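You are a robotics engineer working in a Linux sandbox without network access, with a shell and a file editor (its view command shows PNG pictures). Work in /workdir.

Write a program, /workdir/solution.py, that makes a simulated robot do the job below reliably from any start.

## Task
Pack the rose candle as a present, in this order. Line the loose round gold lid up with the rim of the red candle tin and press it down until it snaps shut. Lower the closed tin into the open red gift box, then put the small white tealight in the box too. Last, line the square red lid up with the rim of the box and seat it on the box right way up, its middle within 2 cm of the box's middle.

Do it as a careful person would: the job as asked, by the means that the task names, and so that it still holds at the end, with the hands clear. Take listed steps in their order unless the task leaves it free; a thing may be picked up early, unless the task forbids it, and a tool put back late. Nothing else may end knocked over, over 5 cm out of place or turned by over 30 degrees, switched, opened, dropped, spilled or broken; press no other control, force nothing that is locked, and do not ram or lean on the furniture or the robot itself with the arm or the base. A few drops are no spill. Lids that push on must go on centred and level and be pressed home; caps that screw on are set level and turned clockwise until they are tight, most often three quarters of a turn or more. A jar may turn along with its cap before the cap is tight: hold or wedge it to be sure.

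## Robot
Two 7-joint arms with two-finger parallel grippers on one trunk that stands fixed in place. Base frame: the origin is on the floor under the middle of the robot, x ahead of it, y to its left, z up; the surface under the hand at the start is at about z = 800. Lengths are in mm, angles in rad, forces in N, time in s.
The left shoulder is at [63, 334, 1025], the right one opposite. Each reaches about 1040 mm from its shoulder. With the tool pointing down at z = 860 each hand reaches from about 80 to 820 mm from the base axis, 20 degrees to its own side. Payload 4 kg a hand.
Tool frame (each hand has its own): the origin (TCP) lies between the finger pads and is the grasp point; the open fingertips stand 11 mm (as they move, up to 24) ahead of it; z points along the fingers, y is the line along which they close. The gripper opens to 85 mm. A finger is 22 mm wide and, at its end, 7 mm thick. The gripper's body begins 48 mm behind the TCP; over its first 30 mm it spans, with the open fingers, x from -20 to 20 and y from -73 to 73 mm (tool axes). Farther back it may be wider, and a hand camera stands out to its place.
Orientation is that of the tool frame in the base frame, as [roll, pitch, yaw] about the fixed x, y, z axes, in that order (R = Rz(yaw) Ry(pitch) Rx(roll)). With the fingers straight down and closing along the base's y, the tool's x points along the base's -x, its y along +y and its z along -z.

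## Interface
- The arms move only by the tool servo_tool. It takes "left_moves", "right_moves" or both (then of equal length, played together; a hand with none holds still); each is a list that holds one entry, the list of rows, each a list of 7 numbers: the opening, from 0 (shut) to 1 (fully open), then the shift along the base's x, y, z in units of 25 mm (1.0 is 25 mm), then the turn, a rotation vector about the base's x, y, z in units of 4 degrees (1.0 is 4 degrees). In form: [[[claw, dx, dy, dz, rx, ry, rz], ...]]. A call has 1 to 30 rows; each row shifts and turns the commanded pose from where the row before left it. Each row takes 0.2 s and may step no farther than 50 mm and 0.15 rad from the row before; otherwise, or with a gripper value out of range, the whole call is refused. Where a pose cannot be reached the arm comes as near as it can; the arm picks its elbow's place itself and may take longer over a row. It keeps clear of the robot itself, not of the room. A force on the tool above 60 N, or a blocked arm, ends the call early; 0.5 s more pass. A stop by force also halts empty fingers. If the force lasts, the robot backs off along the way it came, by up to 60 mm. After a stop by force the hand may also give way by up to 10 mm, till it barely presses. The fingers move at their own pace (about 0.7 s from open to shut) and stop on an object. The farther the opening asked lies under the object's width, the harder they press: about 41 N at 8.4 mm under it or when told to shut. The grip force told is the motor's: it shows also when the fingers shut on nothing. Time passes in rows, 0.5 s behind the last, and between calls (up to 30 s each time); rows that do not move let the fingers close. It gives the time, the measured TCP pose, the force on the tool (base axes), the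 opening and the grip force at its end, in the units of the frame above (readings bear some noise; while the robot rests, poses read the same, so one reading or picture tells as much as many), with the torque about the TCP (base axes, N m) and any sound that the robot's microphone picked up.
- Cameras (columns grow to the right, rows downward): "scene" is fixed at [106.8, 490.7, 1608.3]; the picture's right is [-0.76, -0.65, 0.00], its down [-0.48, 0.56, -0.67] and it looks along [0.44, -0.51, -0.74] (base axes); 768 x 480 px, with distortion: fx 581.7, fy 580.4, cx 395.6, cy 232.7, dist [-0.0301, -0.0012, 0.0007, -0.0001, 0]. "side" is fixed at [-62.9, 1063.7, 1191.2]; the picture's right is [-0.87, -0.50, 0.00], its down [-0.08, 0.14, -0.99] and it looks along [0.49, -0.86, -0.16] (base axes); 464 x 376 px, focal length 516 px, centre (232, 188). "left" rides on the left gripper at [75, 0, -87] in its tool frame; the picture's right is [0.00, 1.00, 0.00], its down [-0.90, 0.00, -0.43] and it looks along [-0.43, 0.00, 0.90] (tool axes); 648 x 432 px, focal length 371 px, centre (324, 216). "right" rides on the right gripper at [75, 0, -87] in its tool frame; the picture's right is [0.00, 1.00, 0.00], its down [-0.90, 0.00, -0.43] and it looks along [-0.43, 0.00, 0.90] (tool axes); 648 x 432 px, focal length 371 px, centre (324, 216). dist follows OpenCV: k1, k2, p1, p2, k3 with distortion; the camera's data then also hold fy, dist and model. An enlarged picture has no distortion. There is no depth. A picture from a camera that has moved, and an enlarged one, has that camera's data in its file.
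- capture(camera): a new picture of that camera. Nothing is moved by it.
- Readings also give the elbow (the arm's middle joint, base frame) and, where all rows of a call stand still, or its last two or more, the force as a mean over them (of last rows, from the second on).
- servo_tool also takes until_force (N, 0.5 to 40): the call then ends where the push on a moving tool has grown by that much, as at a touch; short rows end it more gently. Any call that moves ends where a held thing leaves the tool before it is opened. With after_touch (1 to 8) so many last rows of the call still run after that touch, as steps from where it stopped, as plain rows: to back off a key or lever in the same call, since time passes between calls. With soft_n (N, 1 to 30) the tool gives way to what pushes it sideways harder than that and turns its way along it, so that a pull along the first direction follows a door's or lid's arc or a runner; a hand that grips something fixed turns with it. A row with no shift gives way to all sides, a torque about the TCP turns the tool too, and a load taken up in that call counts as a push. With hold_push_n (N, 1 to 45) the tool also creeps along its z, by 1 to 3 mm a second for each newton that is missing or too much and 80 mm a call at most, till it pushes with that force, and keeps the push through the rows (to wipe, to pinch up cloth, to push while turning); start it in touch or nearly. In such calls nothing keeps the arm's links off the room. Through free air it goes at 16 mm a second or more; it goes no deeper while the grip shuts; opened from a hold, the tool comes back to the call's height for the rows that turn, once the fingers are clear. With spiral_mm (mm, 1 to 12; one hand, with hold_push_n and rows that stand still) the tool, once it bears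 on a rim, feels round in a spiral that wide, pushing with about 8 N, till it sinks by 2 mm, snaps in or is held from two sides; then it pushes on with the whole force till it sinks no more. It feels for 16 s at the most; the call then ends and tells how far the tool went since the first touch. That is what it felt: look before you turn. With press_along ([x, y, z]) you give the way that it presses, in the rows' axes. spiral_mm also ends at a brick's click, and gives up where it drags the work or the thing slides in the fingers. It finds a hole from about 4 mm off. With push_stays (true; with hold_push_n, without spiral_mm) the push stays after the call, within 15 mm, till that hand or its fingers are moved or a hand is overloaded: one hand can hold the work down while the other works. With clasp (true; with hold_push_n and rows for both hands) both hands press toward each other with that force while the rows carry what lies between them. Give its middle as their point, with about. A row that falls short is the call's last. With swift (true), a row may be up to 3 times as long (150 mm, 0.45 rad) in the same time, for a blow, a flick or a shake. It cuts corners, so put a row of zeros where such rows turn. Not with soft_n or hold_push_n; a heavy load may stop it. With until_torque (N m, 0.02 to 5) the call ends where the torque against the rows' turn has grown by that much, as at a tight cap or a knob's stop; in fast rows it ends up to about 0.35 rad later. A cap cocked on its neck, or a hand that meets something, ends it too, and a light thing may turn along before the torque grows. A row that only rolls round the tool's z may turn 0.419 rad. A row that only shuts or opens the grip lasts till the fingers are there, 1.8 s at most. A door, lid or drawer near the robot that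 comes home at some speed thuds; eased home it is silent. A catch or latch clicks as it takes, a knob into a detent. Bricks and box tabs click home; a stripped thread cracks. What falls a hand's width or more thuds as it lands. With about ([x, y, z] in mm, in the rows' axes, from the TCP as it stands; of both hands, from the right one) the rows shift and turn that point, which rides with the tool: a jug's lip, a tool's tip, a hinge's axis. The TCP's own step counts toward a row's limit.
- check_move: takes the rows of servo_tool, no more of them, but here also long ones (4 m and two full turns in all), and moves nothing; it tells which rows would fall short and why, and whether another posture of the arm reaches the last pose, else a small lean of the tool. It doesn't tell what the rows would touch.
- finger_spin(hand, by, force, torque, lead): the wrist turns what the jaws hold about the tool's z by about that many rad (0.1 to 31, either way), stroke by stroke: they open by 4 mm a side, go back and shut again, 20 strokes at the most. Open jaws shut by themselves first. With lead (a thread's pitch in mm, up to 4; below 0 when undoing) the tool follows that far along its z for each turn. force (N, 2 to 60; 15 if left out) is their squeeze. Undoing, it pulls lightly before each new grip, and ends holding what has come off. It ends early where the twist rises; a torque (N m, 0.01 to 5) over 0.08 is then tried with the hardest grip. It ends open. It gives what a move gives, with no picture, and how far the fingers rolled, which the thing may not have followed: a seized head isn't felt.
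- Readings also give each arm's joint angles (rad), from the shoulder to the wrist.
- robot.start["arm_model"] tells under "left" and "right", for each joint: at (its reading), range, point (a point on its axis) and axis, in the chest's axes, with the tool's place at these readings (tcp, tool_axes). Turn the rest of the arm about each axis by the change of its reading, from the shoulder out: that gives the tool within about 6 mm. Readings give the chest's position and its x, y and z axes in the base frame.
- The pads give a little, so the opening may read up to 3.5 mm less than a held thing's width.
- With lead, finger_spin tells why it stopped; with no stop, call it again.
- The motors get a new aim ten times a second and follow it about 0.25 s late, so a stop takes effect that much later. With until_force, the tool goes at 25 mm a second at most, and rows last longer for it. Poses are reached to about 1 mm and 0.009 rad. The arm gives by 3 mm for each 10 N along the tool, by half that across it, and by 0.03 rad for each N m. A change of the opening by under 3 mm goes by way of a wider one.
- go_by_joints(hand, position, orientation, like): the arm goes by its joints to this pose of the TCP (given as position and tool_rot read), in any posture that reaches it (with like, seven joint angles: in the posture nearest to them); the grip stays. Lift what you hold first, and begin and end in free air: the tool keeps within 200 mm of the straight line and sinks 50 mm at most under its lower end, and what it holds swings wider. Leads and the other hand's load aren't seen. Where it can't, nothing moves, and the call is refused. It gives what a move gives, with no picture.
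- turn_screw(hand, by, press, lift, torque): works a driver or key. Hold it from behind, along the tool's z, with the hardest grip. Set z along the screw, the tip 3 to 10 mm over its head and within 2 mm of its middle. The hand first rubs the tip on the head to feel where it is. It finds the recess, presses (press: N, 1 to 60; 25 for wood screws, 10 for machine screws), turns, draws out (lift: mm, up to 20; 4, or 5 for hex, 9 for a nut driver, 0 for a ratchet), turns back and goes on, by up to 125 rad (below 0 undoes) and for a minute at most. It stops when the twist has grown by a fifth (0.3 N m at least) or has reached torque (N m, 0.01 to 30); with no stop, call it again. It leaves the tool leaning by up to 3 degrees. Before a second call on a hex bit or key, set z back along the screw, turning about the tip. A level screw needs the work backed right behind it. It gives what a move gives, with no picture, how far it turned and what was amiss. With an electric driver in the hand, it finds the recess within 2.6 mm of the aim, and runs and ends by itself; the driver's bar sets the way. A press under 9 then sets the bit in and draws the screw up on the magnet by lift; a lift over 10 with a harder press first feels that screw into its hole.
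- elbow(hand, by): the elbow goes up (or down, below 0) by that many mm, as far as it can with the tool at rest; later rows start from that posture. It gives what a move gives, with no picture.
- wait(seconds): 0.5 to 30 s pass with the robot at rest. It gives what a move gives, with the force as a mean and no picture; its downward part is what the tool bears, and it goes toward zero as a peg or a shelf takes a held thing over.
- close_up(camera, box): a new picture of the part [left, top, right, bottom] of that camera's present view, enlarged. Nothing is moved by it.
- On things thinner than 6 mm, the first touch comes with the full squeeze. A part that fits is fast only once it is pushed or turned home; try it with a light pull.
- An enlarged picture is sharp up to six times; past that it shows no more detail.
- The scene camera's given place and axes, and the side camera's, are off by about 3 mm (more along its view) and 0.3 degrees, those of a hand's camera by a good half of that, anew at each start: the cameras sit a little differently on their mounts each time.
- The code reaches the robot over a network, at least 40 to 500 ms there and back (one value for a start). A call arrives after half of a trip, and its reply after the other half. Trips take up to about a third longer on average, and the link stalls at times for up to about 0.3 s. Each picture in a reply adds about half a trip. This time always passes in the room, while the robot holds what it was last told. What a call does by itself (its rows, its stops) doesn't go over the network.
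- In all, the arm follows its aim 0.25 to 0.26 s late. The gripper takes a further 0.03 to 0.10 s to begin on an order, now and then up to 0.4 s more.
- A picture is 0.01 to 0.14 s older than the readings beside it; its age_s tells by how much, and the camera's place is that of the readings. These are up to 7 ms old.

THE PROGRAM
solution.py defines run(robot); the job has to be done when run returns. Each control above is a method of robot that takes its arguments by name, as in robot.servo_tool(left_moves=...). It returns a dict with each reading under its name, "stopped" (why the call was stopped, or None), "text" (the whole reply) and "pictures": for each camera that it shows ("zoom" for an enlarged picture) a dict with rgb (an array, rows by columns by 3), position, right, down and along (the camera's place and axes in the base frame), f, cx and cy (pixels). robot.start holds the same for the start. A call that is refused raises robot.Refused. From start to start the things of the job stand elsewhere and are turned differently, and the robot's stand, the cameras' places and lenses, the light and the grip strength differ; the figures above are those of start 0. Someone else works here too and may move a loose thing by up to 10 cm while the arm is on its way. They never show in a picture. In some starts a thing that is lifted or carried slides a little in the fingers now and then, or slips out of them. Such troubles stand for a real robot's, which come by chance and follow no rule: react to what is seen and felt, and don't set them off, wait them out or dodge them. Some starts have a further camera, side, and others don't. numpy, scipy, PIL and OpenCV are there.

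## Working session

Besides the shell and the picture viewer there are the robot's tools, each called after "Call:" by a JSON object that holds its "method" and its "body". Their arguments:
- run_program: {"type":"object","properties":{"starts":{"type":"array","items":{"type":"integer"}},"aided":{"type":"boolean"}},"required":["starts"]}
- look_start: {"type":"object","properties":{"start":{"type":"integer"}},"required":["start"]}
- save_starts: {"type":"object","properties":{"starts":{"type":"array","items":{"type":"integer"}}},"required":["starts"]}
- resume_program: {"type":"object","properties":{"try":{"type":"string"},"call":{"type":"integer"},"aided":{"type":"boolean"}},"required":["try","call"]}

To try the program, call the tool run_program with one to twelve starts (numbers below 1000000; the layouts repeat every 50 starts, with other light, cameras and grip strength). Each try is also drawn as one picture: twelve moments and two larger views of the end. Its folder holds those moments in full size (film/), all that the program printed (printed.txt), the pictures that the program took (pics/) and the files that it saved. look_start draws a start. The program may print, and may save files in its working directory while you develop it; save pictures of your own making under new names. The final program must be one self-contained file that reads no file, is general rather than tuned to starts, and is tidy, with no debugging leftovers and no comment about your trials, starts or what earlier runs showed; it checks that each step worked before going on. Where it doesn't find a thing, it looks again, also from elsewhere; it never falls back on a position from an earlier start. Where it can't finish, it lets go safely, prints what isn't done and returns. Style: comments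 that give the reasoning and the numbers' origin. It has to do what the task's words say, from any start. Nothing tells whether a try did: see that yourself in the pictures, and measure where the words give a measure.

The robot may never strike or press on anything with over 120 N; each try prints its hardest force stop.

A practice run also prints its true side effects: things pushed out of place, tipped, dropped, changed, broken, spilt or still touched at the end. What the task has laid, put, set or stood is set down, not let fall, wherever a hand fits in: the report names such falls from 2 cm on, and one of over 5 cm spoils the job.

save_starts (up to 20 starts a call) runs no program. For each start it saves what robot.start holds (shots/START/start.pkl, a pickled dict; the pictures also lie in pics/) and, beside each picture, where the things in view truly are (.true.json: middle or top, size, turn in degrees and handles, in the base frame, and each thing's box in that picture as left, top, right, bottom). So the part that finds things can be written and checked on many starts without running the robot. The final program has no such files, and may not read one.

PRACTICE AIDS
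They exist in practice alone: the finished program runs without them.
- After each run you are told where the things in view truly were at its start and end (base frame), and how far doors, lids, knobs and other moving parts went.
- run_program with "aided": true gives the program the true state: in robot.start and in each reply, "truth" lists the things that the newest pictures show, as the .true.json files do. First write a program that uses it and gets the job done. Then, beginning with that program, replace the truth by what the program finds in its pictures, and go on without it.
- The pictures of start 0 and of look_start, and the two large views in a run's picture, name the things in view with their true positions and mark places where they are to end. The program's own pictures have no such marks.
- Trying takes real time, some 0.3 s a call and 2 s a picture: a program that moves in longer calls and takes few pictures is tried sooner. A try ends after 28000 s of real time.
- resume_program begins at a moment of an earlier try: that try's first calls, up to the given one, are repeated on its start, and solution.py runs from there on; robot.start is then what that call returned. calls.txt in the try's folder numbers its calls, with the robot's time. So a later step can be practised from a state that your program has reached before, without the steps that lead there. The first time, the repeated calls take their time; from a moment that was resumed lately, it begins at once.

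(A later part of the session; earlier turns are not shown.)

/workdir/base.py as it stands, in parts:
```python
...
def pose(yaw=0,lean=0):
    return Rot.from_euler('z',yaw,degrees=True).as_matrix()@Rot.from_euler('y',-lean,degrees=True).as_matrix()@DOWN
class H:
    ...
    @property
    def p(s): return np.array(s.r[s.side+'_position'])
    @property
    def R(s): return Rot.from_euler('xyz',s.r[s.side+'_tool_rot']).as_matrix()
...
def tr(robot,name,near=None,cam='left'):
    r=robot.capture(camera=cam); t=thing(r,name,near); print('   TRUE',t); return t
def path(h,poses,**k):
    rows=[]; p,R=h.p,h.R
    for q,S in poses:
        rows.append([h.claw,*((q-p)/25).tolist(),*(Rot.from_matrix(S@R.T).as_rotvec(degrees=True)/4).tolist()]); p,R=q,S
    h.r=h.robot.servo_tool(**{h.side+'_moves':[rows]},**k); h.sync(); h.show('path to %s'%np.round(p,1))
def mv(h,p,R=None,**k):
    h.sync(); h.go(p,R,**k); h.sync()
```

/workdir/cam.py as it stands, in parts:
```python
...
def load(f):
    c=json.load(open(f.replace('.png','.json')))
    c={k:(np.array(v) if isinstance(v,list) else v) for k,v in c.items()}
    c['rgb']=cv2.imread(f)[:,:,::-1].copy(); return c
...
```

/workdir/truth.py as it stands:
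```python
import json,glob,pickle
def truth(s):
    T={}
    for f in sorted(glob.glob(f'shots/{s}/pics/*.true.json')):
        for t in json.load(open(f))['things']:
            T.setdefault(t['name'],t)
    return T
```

View /workdir/pics/a.png

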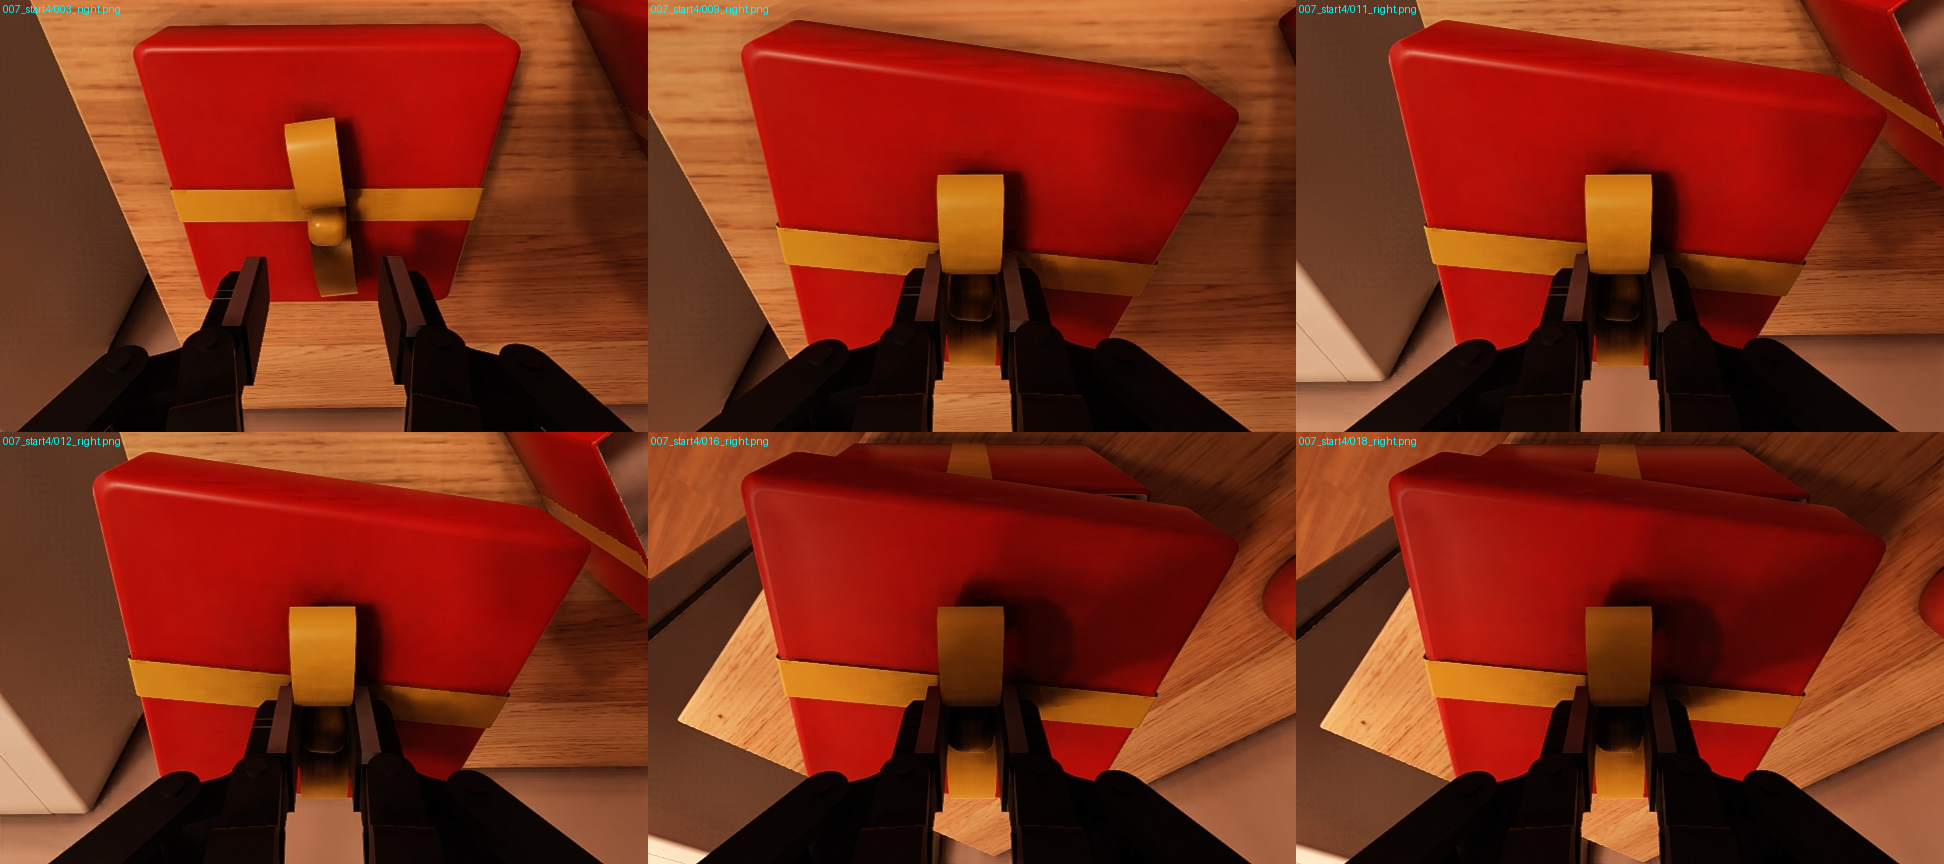

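```bash
cd /workdir; cat base.py > solution.py; cat >> solution.py <<'E'
def run(robot):
    h=H(robot,'right'); up=np.array([0,0,1.]); h.claw=0
    g=np.array([7.3,0,58.5])
    for off in [(0,0,0),(1.5,0,0),(0,-2.5,0),(0,0,1.5),(2,2,0),(-2.5,-2.5,0),(0,0,-2.5),(0,0,0)]:
        box=tr(robot,'gift box',cam='right'); print('OFFSET',off)
        S=pose(box['yaw']+90+8+off[2],12)
        rim=np.array([box['centre'][0]+off[0],box['centre'][1]+off[1],897.])
        mv(h,rim+up*12-S@g,S); mv(h,rim+up*8-S@g,S); tr(robot,'box lid',cam='right')
        path(h,[(rim+up*z-S@g,S) for z in np.arange(4,-34,-4)],until_force=3)
        print('depth',(h.p+h.R@g-rim).round(1)); tr(robot,'box lid',cam='right')
        if off==(0,0,0): robot.close_up(camera='side',box=[150,190,330,330])
        mv(h,rim+up*12-S@g,S,n=4)
E
```

```text
(no output)
```

Call:
{"method": "resume_program", "body": {"try": "007_start4", "call": 10, "aided": true}}

```text
start 4: the program ran to its end; ended at 59 s after 58 calls; force stops 0; side effects: gift box lid is still touched; picture: runs/008_start4/film.png
truly, at the start (base frame, mm): rose tin candle middle [661.0, 105.0, 823.0], turned -144.0 degrees; gift box middle [468.0, -43.0, 848.0], turned -137.0 degrees; tealight middle [608.0, 202.0, 808.0], turned 12.0 degrees; box lid middle [540.0, -233.0, 826.0], turned -1.0 degrees; jar candle middle [678.0, 260.0, 1405.0], turned -90.0 degrees; glass storage jar middle [678.0, 80.0, 1442.0], turned -90.0 degrees; vanilla tin candle middle [510.0, 180.0, 823.0], turned -90.0 degrees; tin lid middle [440.0, 280.0, 805.0], turned -90.0 degrees
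truly, at the end (base frame, mm): rose tin candle middle [661.0, 105.0, 823.0], turned -144.0 degrees; gift box middle [468.0, -43.0, 848.0], turned -137.0 degrees; tealight middle [608.0, 202.0, 808.0], turned 12.0 degrees; box lid middle [468.0, -44.0, 936.0], turned -47.0 degrees; vanilla tin candle middle [510.0, 180.0, 823.0], turned -90.0 degrees; tin lid middle [440.0, 280.0, 805.0], turned -90.0 degrees; jar candle middle [678.0, 260.0, 1405.0], turned -90.0 degrees; glass storage jar middle [678.0, 80.0, 1442.0], turned -90.0 degrees; tin lid middle [550.0, 380.0, 844.0], turned -90.0 degrees
: 'box lid', 'centre': [466.0, -45.0, 923.0], 'size': [139.0, 139.0, 52.0], 'yaw': -47.0, 'tilt': 0, 'foot_top_z': [897.0, 950.0]}
r aim [461.6 -42.3 967.7] t 47.5 p [461.1, -43.1, 966.3] [3.14, 0.209, 2.463] F [-0.6, 0.1, -0.3] T [0.03, -0.01, 0.0] op 18.0 33.8 stop  {}
   TRUE {'name': 'gift box', 'centre': [468.0, -43.0, 848.0], 'size': [131.0, 131.0, 97.0], 'yaw': -137.0, 'tilt': 0, 'foot_top_z': [800.0, 897.0]}
OFFSET (0, 0, -2.5)
r aim [464.2 -39.7 967.7] t 48.7 p [463.9, -39.2, 967.6] [-3.135, 0.204, 2.416] F [-0.5, 0.4, -1.2] T [-0.03, 0.05, -0.01] op 18.0 33.9 stop  {}
r aim [464.2 -39.7 963.7] t 49.6 p [464.1, -40.9, 964.2] [3.138, 0.21, 2.417] F [0.7, 0.3, -0.3] T [-0.02, 0.04, 0.01] op 18.0 33.4 stop  {}
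   TRUE {'name': 'box lid', 'centre': [468.0, -45.0, 931.0], 'size': [139.0, 139.0, 52.0], 'yaw': -50.0, 'tilt': 0, 'foot_top_z': [905.0, 958.0]}
r path to [464.2 -39.7 923.7] t 51.4 p [465.0, -39.2, 955.5] [3.138, 0.21, 2.417] F [-1.2, 0.5, 2.1] T [0.0, 0.05, -0.01] op 18.0 33.9 stop stopped in row 4 (right hand): the force on the tool changed {}
depth [ 0.9  0.6 -0.2]
   TRUE {'name': 'box lid', 'centre': [469.0, -43.0, 923.0], 'size': [139.0, 139.0, 52.0], 'yaw': -50.0, 'tilt': 0, 'foot_top_z': [897.0, 949.0]}
r aim [464.2 -39.7 967.7] t 53.2 p [464.3, -39.1, 969.2] [3.138, 0.209, 2.416] F [-0.2, 0.8, -0.7] T [-0.01, 0.03, 0.03] op 18.0 33.5 stop  {}
   TRUE {'name': 'gift box', 'centre': [468.0, -43.0, 848.0], 'size': [131.0, 131.0, 97.0], 'yaw': -137.0, 'tilt': 0, 'foot_top_z': [800.0, 897.0]}
OFFSET (0, 0, 0)
r aim [464.1 -39.8 967.7] t 54.4 p [464.3, -40.0, 966.8] [-3.131, 0.213, 2.463] F [0.6, -0.1, -0.7] T [0.02, -0.03, 0.0] op 18.0 34.2 stop  {}
r aim [464.1 -39.8 963.7] t 55.4 p [464.1, -39.6, 964.4] [3.138, 0.209, 2.461] F [0.8, 0.7, -0.1] T [-0.01, 0.0, 0.02] op 18.0 33.5 stop  {}
   TRUE {'name': 'box lid', 'centre': [468.0, -43.0, 932.0], 'size': [139.0, 139.0, 52.0], 'yaw': -47.0, 'tilt': 0, 'foot_top_z': [906.0, 958.0]}
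r path to [464.1 -39.8 923.7] t 57.2 p [463.9, -39.8, 954.8] [3.138, 0.209, 2.461] F [0.6, 0.8, 0.4] T [0.01, 0.04, 0.01] op 18.0 33.7 stop stopped in row 4 (right hand): the force on the tool changed {}
depth [-0.1  0.2 -0.9]
   TRUE {'name': 'box lid', 'centre': [468.0, -44.0, 922.0], 'size': [139.0, 139.0, 52.0], 'yaw': -47.0, 'tilt': 0, 'foot_top_z': [896.0, 949.0]}
r aim [464.1 -39.8 967.7] t 59.3 p [464.0, -40.2, 968.7] [-3.138, 0.206, 2.461] F [-0.1, -0.1, -0.9] T [0.02, -0.03, 0.0] op 18.0 34.0 stop  {}
```

```bash
cd /workdir; D=$(ls -d runs/* | tail -1); sed -e "s/'size[^]]*\],//" $D/printed.txt | grep -v '^r aim' | cut -c1-140
```

```text
   TRUE {'name': 'gift box', 'centre': [468.0, -43.0, 848.0],  'yaw': -137.0, 'tilt': 0, 'foot_top_z': [800.0, 897.0]}
OFFSET (0, 0, 0)
   TRUE {'name': 'box lid', 'centre': [469.0, -43.0, 931.0],  'yaw': -47.0, 'tilt': 0, 'foot_top_z': [904.0, 958.0]}
r path to [464.1 -39.8 923.7] t 17.0 p [462.5, -40.8, 929.2] [3.14, 0.209, 2.461] F [0.3, -0.7, 0.4] T [-0.04, 0.02, -0.01] op 18.0 33.7 sto
depth [ -1.6  -0.9 -26.5]
   TRUE {'name': 'box lid', 'centre': [467.0, -44.0, 897.0],  'yaw': -47.0, 'tilt': 0, 'foot_top_z': [871.0, 923.0]}
   TRUE {'name': 'gift box', 'centre': [468.0, -43.0, 848.0],  'yaw': -137.0, 'tilt': 0, 'foot_top_z': [800.0, 897.0]}
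OFFSET (1.5, 0, 0)
   TRUE {'name': 'box lid', 'centre': [470.0, -43.0, 931.0],  'yaw': -47.0, 'tilt': 0, 'foot_top_z': [905.0, 957.0]}
r path to [465.6 -39.8 923.7] t 22.9 p [465.8, -39.2, 955.5] [3.14, 0.21, 2.463] F [0.2, 0.5, 1.4] T [0.03, 0.04, -0.01] op 18.0 33.9 stop s
depth [ 0.3  0.7 -0.2]
   TRUE {'name': 'box lid', 'centre': [470.0, -43.0, 923.0],  'yaw': -47.0, 'tilt': 0, 'foot_top_z': [897.0, 949.0]}
   TRUE {'name': 'gift box', 'centre': [468.0, -43.0, 848.0],  'yaw': -137.0, 'tilt': 0, 'foot_top_z': [800.0, 897.0]}
OFFSET (0, -2.5, 0)
   TRUE {'name': 'box lid', 'centre': [468.0, -46.0, 931.0],  'yaw': -47.0, 'tilt': 0, 'foot_top_z': [905.0, 958.0]}
r path to [464.1 -42.3 923.7] t 28.7 p [464.5, -41.1, 955.5] [-3.141, 0.209, 2.463] F [0.5, 0.2, -1.1] T [0.02, 0.0, 0.0] op 18.0 33.9 stop 
depth [ 0.4  1.2 -0.2]
   TRUE {'name': 'box lid', 'centre': [469.0, -45.0, 923.0],  'yaw': -47.0, 'tilt': 0, 'foot_top_z': [896.0, 949.0]}
   TRUE {'name': 'gift box', 'centre': [468.0, -43.0, 848.0],  'yaw': -137.0, 'tilt': 0, 'foot_top_z': [800.0, 897.0]}
OFFSET (0, 0, 1.5)
   TRUE {'name': 'box lid', 'centre': [468.0, -44.0, 932.0],  'yaw': -46.0, 'tilt': 0, 'foot_top_z': [905.0, 959.0]}
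r path to [464.  -39.9 923.7] t 34.3 p [464.2, -39.1, 956.2] [-3.142, 0.208, 2.489] F [0.1, -0.4, -0.2] T [0.0, 0.02, 0.01] op 18.0 33.8 sto
depth [0.1 0.9 0.5]
   TRUE {'name': 'box lid', 'centre': [469.0, -42.0, 923.0],  'yaw': -46.0, 'tilt': 0, 'foot_top_z': [897.0, 950.0]}
   TRUE {'name': 'gift box', 'centre': [468.0, -43.0, 848.0],  'yaw': -137.0, 'tilt': 0, 'foot_top_z': [800.0, 897.0]}
OFFSET (2, 2, 0)
   TRUE {'name': 'box lid', 'centre': [471.0, -42.0, 930.0],  'yaw': -47.0, 'tilt': 0, 'foot_top_z': [904.0, 957.0]}
r path to [466.1 -37.8 923.7] t 40.0 p [466.5, -37.0, 955.2] [3.142, 0.209, 2.461] F [0.0, 0.1, 0.9] T [0.0, 0.01, 0.0] op 18.0 34.0 stop st
depth [ 0.4  0.8 -0.5]
   TRUE {'name': 'box lid', 'centre': [471.0, -41.0, 922.0],  'yaw': -47.0, 'tilt': 1, 'foot_top_z': [896.0, 949.0]}
   TRUE {'name': 'gift box', 'centre': [468.0, -43.0, 848.0],  'yaw': -137.0, 'tilt': 0, 'foot_top_z': [800.0, 897.0]}
OFFSET (-2.5, -2.5, 0)
   TRUE {'name': 'box lid', 'centre': [466.0, -45.0, 931.0],  'yaw': -47.0, 'tilt': 1, 'foot_top_z': [904.0, 958.0]}
r path to [461.6 -42.3 923.7] t 45.7 p [461.8, -41.4, 956.0] [3.14, 0.21, 2.452] F [0.3, 0.0, 0.1] T [0.0, -0.01, 0.01] op 18.0 34.0 stop st
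depth [0.3 1.  0.3]
   TRUE {'name': 'box lid', 'centre': [466.0, -45.0, 923.0],  'yaw': -47.0, 'tilt': 0, 'foot_top_z': [897.0, 950.0]}
   TRUE {'name': 'gift box', 'centre': [468.0, -43.0, 848.0],  'yaw': -137.0, 'tilt': 0, 'foot_top_z': [800.0, 897.0]}
OFFSET (0, 0, -2.5)
   TRUE {'name': 'box lid', 'centre': [468.0, -45.0, 931.0],  'yaw': -50.0, 'tilt': 0, 'foot_top_z': [905.0, 958.0]}
r path to [464.2 -39.7 923.7] t 51.4 p [465.0, -39.2, 955.5] [3.138, 0.21, 2.417] F [-1.2, 0.5, 2.1] T [0.0, 0.05, -0.01] op 18.0 33.9 stop 
depth [ 0.9  0.6 -0.2]
   TRUE {'name': 'box lid', 'centre': [469.0, -43.0, 923.0],  'yaw': -50.0, 'tilt': 0, 'foot_top_z': [897.0, 949.0]}
   TRUE {'name': 'gift box', 'centre': [468.0, -43.0, 848.0],  'yaw': -137.0, 'tilt': 0, 'foot_top_z': [800.0, 897.0]}
OFFSET (0, 0, 0)
   TRUE {'name': 'box lid', 'centre': [468.0, -43.0, 932.0],  'yaw': -47.0, 'tilt': 0, 'foot_top_z': [906.0, 958.0]}
r path to [464.1 -39.8 923.7] t 57.2 p [463.9, -39.8, 954.8] [3.138, 0.209, 2.461] F [0.6, 0.8, 0.4] T [0.01, 0.04, 0.01] op 18.0 33.7 stop 
depth [-0.1  0.2 -0.9]
   TRUE {'name': 'box lid', 'centre': [468.0, -44.0, 922.0],  'yaw': -47.0, 'tilt': 0, 'foot_top_z': [896.0, 949.0]}
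```

```bash
cd /workdir; cat > colstat.py <<'E'
from truth import *; import numpy as np, cv2
import matplotlib; matplotlib.use('Agg'); import matplotlib.pyplot as plt
def proj(c,P):
    d=P-c['position']; z=d@c['along']; return np.stack([c['cx']+c['f']*(d@c['right'])/z,c['cy']+c['f']*(d@c['down'])/z],-1)
fig,ax=plt.subplots(1,3,figsize=(20,7)); rng=np.random.default_rng(0)
for s in range(20):
    T=truth(s); d=pickle.load(open(f'shots/{s}/start.pkl','rb'))
    for cam in ['left','right']:
        c=d['pictures'][cam]; im=cv2.GaussianBlur(c['rgb'].astype(np.float32),(0,0),1); L=np.log(im+8)
        def samp(P):
            uv=proj(c,P).round().astype(int); ok=(uv[:,0]>0)&(uv[:,0]<647)&(uv[:,1]>0)&(uv[:,1]<431)&((uv[:,1]<255)|(abs(uv[:,0]-324)<120)); uv=uv[ok]
            return L[uv[:,1],uv[:,0]]
        v=np.array(T['vanilla tin candle']['centre'])
        W=samp(np.c_[rng.uniform(v[0]-120,v[0]+270,600),rng.uniform(v[1]-500,v[1]+400,600),np.full(600,800)]); w=np.median(W,0)
        if s<20 and cam=='left': print(s,np.exp(w).round()-8,(w[0]-w[1]).round(2),(w[1]-w[2]).round(2))
        def put(S,col):
            if len(S)==0: return
            ax[0].plot(S[:,0]-S[:,1],S[:,1]-S[:,2],'.',c=col,ms=2)
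            S=S-w; ax[1].plot(S[:,0]-S[:,1],S[:,1]-S[:,2],'.',c=col,ms=2); ax[2].plot(S[:,0]-S[:,1],S[:,0],'.',c=col,ms=2)
        put(W[:80],'tan')
        for n,r,z,col in [('tin lid',28,811,'y'),('rose tin candle',18,838,'m'),('tealight',12,815,'c'),('vanilla tin candle',18,838,'b'),('box lid',60,830,'r'),('gift box',50,897,'k'),('sage tin candle',28,849,'g')]:
            if n not in T or (n=='tin lid' and T[n]['centre'][2]>820): continue
            a=rng.uniform(0,6.28,30); rr=r*np.sqrt(rng.uniform(0,1,30))
            put(samp(np.c_[T[n]['centre'][0]+rr*np.cos(a),T[n]['centre'][1]+rr*np.sin(a),np.full(30,z)]),col)
for a in ax: a.grid()
plt.tight_layout(); plt.savefig('pics/a.png',dpi=90)
W=np.zeros((900,1800,3),np.uint8)
for i in range(8):
    c=pickle.load(open(f'shots/{i}/start.pkl','rb'))['pictures']['right' if i%2 else 'left']
    g=lambda x:(255*(x/255.)**0.5).astype(np.uint8)
    W[(i//4)*450:(i//4+1)*450,(i%4)*450:(i%4+1)*450]=g(cv2.resize(c['rgb'][255:405,445:595] if i<4 else c['rgb'][255:405,55:205],(450,450),interpolation=cv2.INTER_CUBIC))
cv2.imwrite('pics/b.png',W[:,:,::-1])
E
python3 colstat.py
```

```text
Traceback (most recent call last):
  File "/workdir/colstat.py", line 2, in <module>
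    import matplotlib; matplotlib.use('Agg'); import matplotlib.pyplot as plt
    ^^^^^^^^^^^^^^^^^
ModuleNotFoundError: No module named 'matplotlib'
```

View /workdir/pics/a.png

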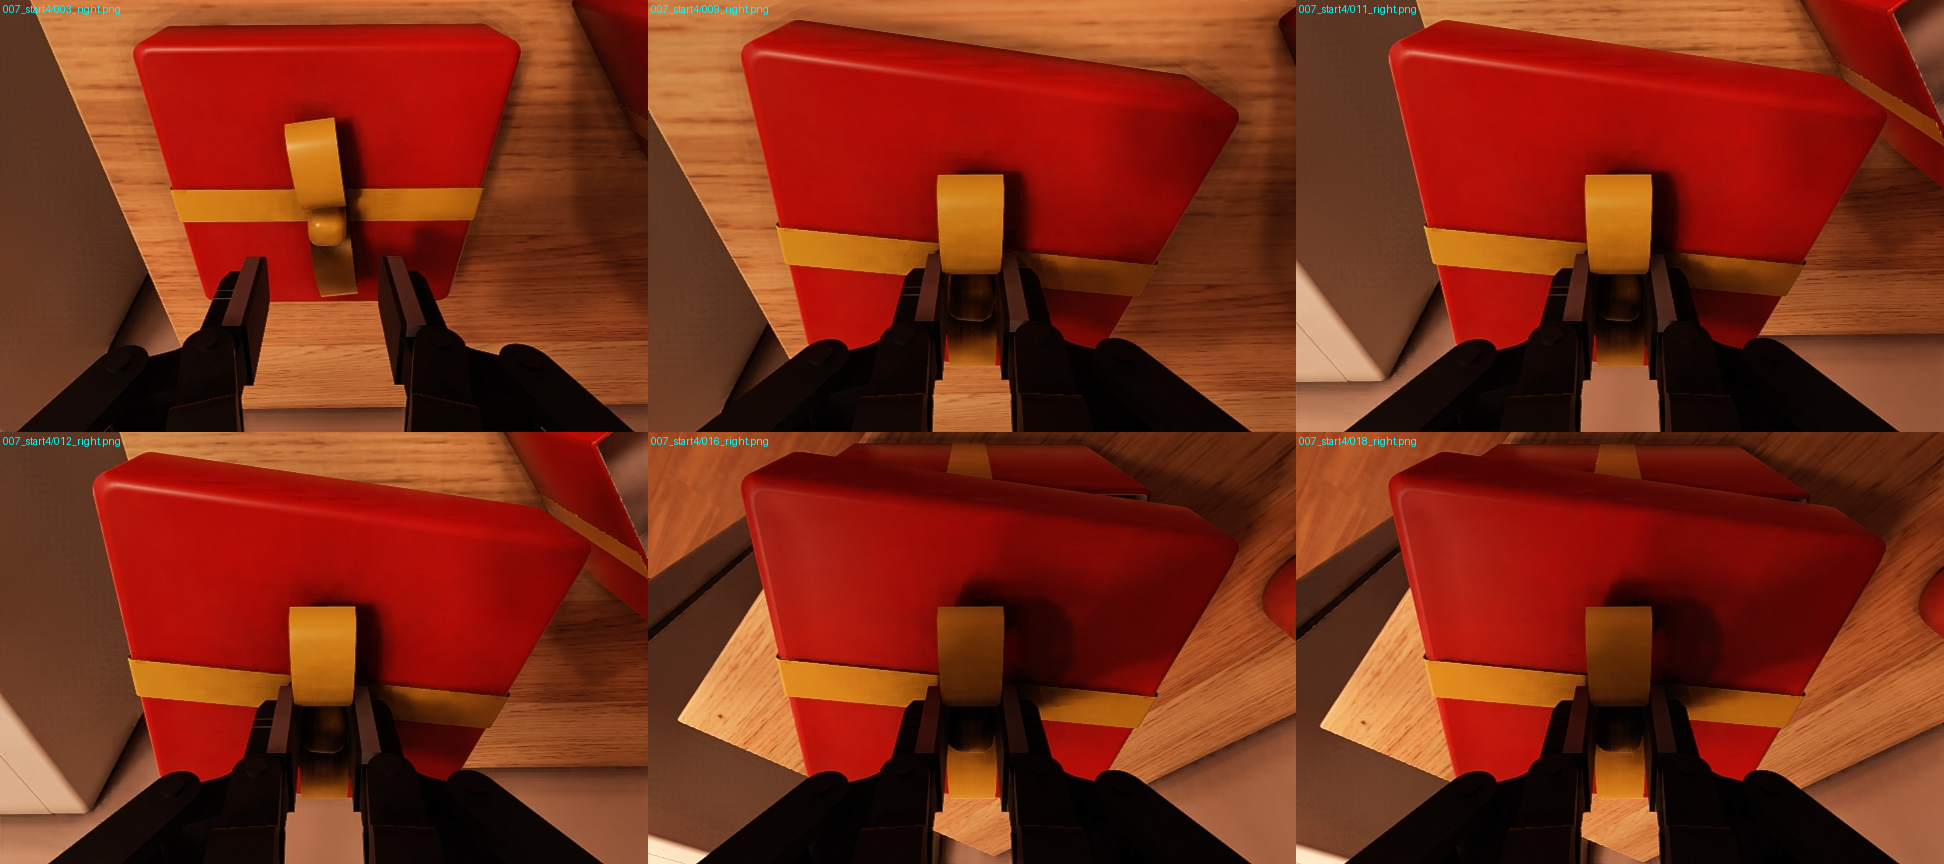

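View /workdir/pics/b.png

```text
The path /workdir/pics/b.png does not exist. Please provide a valid path.
```

```bash
cd /workdir; python3 - <<'E'
s=open('colstat.py').read()
s=s.replace("import matplotlib; matplotlib.use('Agg'); import matplotlib.pyplot as plt","""
COL=dict(tan=(120,160,200),y=(0,220,220),m=(255,0,255),c=(220,200,0),b=(255,0,0),r=(0,0,255),k=(0,0,0),g=(0,160,0))
class Ax:
    def __init__(s,x0,x1,y0,y1):
        s.l=(x0,x1,y0,y1); s.im=np.full((560,560,3),255,np.uint8)
        for v in np.arange(-3,3,.25):
            a=s.m(v,v); cv2.line(s.im,(a[0],0),(a[0],560),(220,)*3); cv2.line(s.im,(0,a[1]),(560,a[1]),(220,)*3)
            cv2.putText(s.im,'%.2f'%v,(a[0],555),0,.35,(0,0,0)); cv2.putText(s.im,'%.2f'%v,(0,a[1]),0,.35,(0,0,0))
    def m(s,x,y): return int((x-s.l[0])/(s.l[1]-s.l[0])*560),int(560-(y-s.l[2])/(s.l[3]-s.l[2])*560)
    def plot(s,x,y,_,c,ms):
        for a,b in zip(x,y): cv2.circle(s.im,s.m(a,b),1,COL[c],-1)
""").replace("fig,ax=plt.subplots(1,3,figsize=(20,7));","ax=[Ax(-.2,2.3,-.3,1.5),Ax(-.8,1.6,-.9,.9),Ax(-.8,1.6,-2,1)];").replace("for a in ax: a.grid()\nplt.tight_layout(); plt.savefig('pics/a.png',dpi=90)","cv2.imwrite('pics/a.png',np.hstack([a.im for a in ax]))")
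open('colstat.py','w').write(s)
E
python3 colstat.py
```

```text
0 [146.  61.  25.] 0.8 0.73
1 [121.  53.  23.] 0.75 0.67
2 [121.  52.  23.] 0.76 0.65
3 [119.  53.  21.] 0.73 0.74
4 [121.  52.  21.] 0.78 0.73
5 [134.  59.  24.] 0.75 0.74
6 [130.  57.  24.] 0.75 0.73
7 [128.  57.  25.] 0.73 0.69
8 [152.  71.  30.] 0.71 0.72
9 [120.  56.  23.] 0.7 0.72
10 [153.  73.  31.] 0.68 0.73
11 [146.  72.  33.] 0.65 0.68
12 [151.  73.  33.] 0.68 0.68
13 [132.  58.  24.] 0.74 0.72
14 [121.  56.  26.] 0.7 0.63
15 [139.  63.  27.] 0.73 0.7
16 [119.  56.  24.] 0.68 0.71Traceback (most recent call last):
  File "/workdir/colstat.py", line 24, in <module>
    v=np.array(T['vanilla tin candle']['centre'])
               ~^^^^^^^^^^^^^^^^^^^^^^
KeyError: 'vanilla tin candle'
```

View /workdir/pics/a.png

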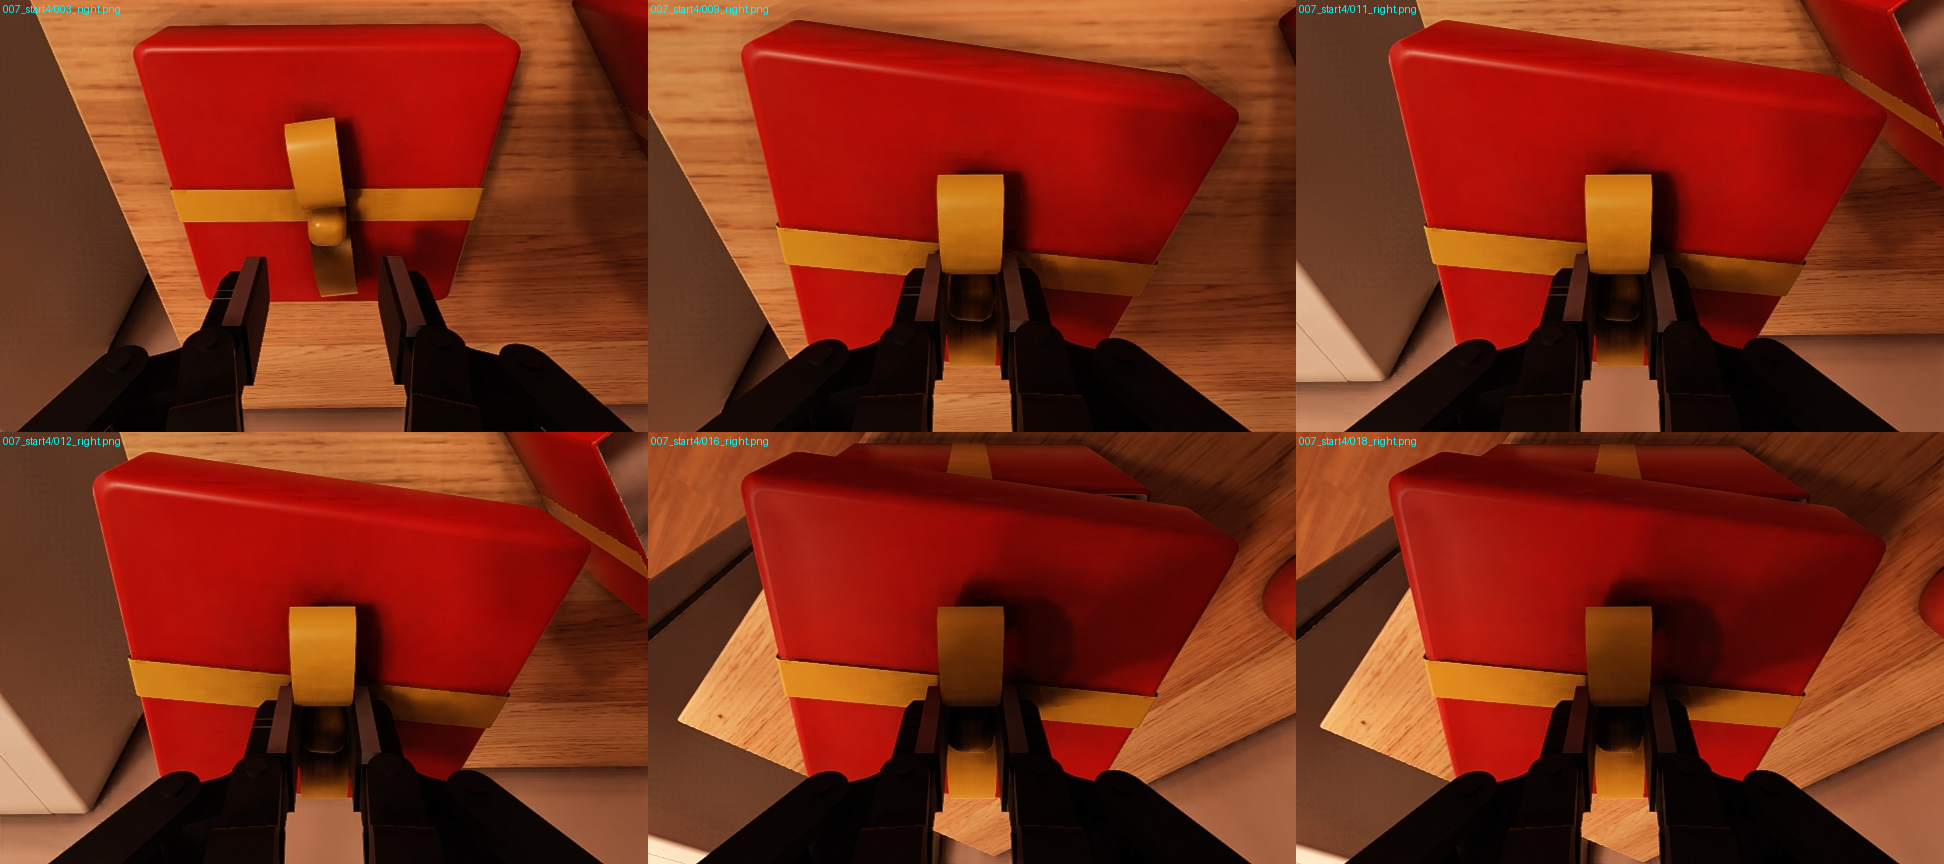

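View /workdir/pics/b.png

```text
The path /workdir/pics/b.png does not exist. Please provide a valid path.
```

```bash
cd /workdir; cat > truth.py <<'E'
import json,glob,pickle
import numpy as np
REL={'vanilla tin candle':(510,130,823),'sage tin candle':(550,330,823),'tin lid':(440,230,805)}
def truth(s):
    s%=50
    T={}; off=None
    for f in sorted(glob.glob(f'shots/{s}/pics/*.true.json')):
        for t in json.load(open(f))['things']:
            if t['name']=='tin lid' and t['centre'][2]>820: continue
            T.setdefault(t['name'],t)
            if t['name'] in REL: off=np.array(t['centre'])-REL[t['name']]
    if off is None: off=np.array([0,100,0.]) if s==17 else None
    for n,p in REL.items(): T.setdefault(n,dict(name=n,centre=list(off+p),yaw=-90))
    T['off']=off
    return T
E
python3 colstat.py | tail -3
```

```text
17 [155.  68.  29.] 0.76 0.72
18 [136.  62.  25.] 0.72 0.75
19 [153.  71.  30.] 0.71 0.74
```

View /workdir/pics/a.png

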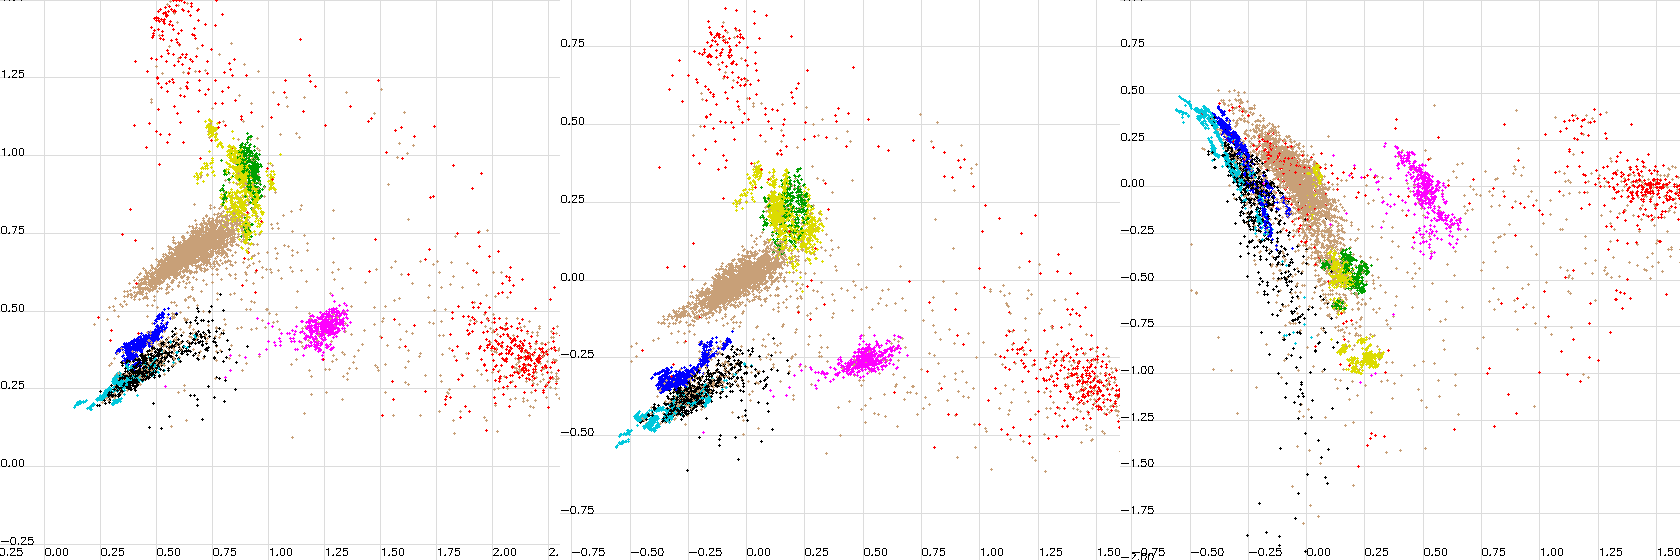

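View /workdir/pics/b.png

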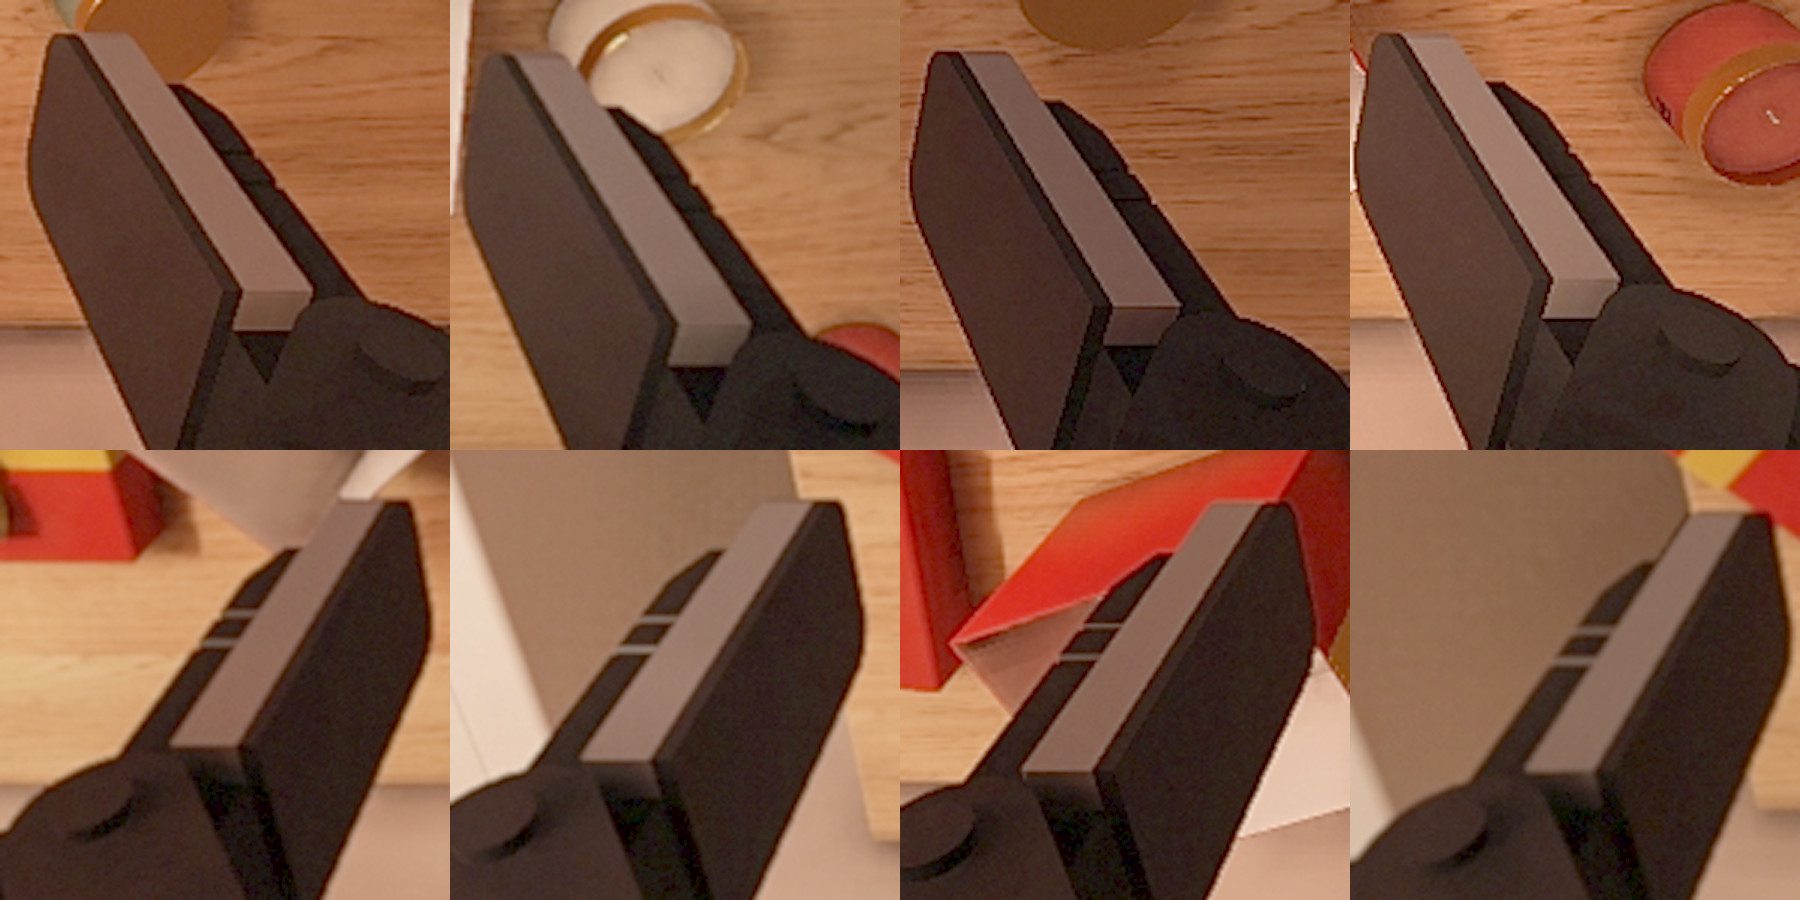

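```bash
cd /workdir; python3 -c "
from truth import *
for s in range(20):
    d=pickle.load(open(f'shots/{s}/start.pkl','rb'))
    o=[]
    for sd,sg in (('left',1),('right',-1)):
        p=np.array(d[sd+'_position']); az=np.degrees(np.arctan2(p[1]-330*sg,p[0]-60)); q=d[sd+'_joint angles']
        o.append('%s az %.0f turn %.0f q %s'%(sd,az,180-np.degrees(q[6]),np.round(q,1)))
        m=d['arm_model'][sd]; P=np.array(m['point'])
    print(s,*o)
print(np.linalg.norm(P[3]-P[1]),np.linalg.norm(P[5]-P[3]),np.linalg.norm(P[5]-m['tcp']))
"
```

```text
0 left az -29 turn 28 q [ 0.7 -0.   0.2  1.3  0.   1.8  2.6] right az 29 turn 35 q [ 0.2  0.3 -0.4  1.2  0.1  1.6  2.5]
1 left az -18 turn 23 q [-0.2  0.2 -0.6  1.4  0.1  1.7  2.7] right az 36 turn 37 q [ 0.5  0.1 -0.2  1.4  0.   1.6  2.5]
2 left az -27 turn 36 q [ 0.1  0.3 -0.6  1.4  0.2  1.5  2.5] right az 31 turn 31 q [ 0.5  0.  -0.1  1.3  0.   1.8  2.6]
3 left az -25 turn 34 q [ 0.   0.3 -0.6  1.2  0.2  1.6  2.6] right az 24 turn 31 q [-0.   0.3 -0.6  1.3  0.1  1.6  2.6]
4 left az -29 turn 29 q [ 0.7 -0.   0.2  1.3  0.   1.8  2.6] right az 26 turn 37 q [-0.   0.3 -0.7  1.4  0.2  1.5  2.5]
5 left az 2 turn 12 q [-0.9  0.3 -1.1  1.4  0.2  1.6  2.9] right az 40 turn 40 q [ 0.7  0.2 -0.   1.2  0.   1.7  2.4]
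6 left az -18 turn 20 q [ 0.1  0.1 -0.3  1.4  0.   1.6  2.8] right az 27 turn 34 q [ 0.1  0.3 -0.5  1.2  0.2  1.6  2.5]
7 left az 10 turn 338 q [ 0.3  0.3  0.7  1.3 -0.2  1.6 -2.8] right az 30 turn 37 q [ 0.2  0.4 -0.4  1.3  0.1  1.5  2.5]
8 left az -13 turn 15 q [-0.2  0.1 -0.5  1.4  0.   1.7  2.9] right az 41 turn 41 q [ 0.7  0.2 -0.   1.2  0.   1.7  2.4]
9 left az -13 turn 13 q [ 0.1  0.1 -0.2  1.3  0.   1.7  2.9] right az 36 turn 36 q [ 0.6  0.1 -0.1  1.3  0.   1.7  2.5]
10 left az 48 turn 309 q [-0.4  0.1  0.5  1.4 -0.   1.7 -2.3] right az 30 turn 40 q [ 0.2  0.4 -0.6  1.3  0.2  1.5  2.4]
11 left az 3 turn 333 q [ 1.1  0.3  1.6  1.4 -0.3  1.7 -2.7] right az 44 turn 44 q [ 0.7  0.3 -0.   1.3  0.   1.6  2.4]
12 left az 46 turn 309 q [-0.2  0.1  0.7  1.4 -0.1  1.7 -2.3] right az 28 turn 37 q [ 0.1  0.3 -0.6  1.4  0.2  1.5  2.5]
13 left az -15 turn 16 q [-0.1  0.1 -0.4  1.5  0.   1.6  2.9] right az 26 turn 34 q [ 0.1  0.3 -0.5  1.3  0.2  1.6  2.5]
14 left az -16 turn 26 q [-0.6  0.2 -1.   1.4  0.2  1.6  2.7] right az 43 turn 44 q [ 0.7  0.3 -0.1  1.3  0.   1.6  2.4]
15 left az -26 turn 26 q [ 0.5 -0.   0.   1.4  0.   1.8  2.7] right az 39 turn 39 q [ 0.7  0.2 -0.   1.3  0.   1.7  2.5]
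16 left az -4 turn 28 q [-0.8  0.4 -1.3  1.4  0.4  1.6  2.6] right az 36 turn 37 q [ 0.5  0.1 -0.1  1.4  0.   1.6  2.5]
17 left az 60 turn 298 q [-0.8  0.1  0.2  1.4 -0.   1.7 -2.1] right az 41 turn 41 q [ 0.7  0.2 -0.1  1.3  0.   1.7  2.4]
18 left az 9 turn 351 q [-0.1  0.   0.1  1.4 -0.   1.7 -3. ] right az 47 turn 47 q [ 0.8  0.4  0.   1.2 -0.   1.6  2.3]
19 left az 48 turn 308 q [-0.4  0.1  0.5  1.4 -0.   1.7 -2.2] right az 24 turn 34 q [-0.   0.3 -0.6  1.4  0.2  1.5  2.6]
420.7940232465285 314.3984255685769 309.50008077543373
```

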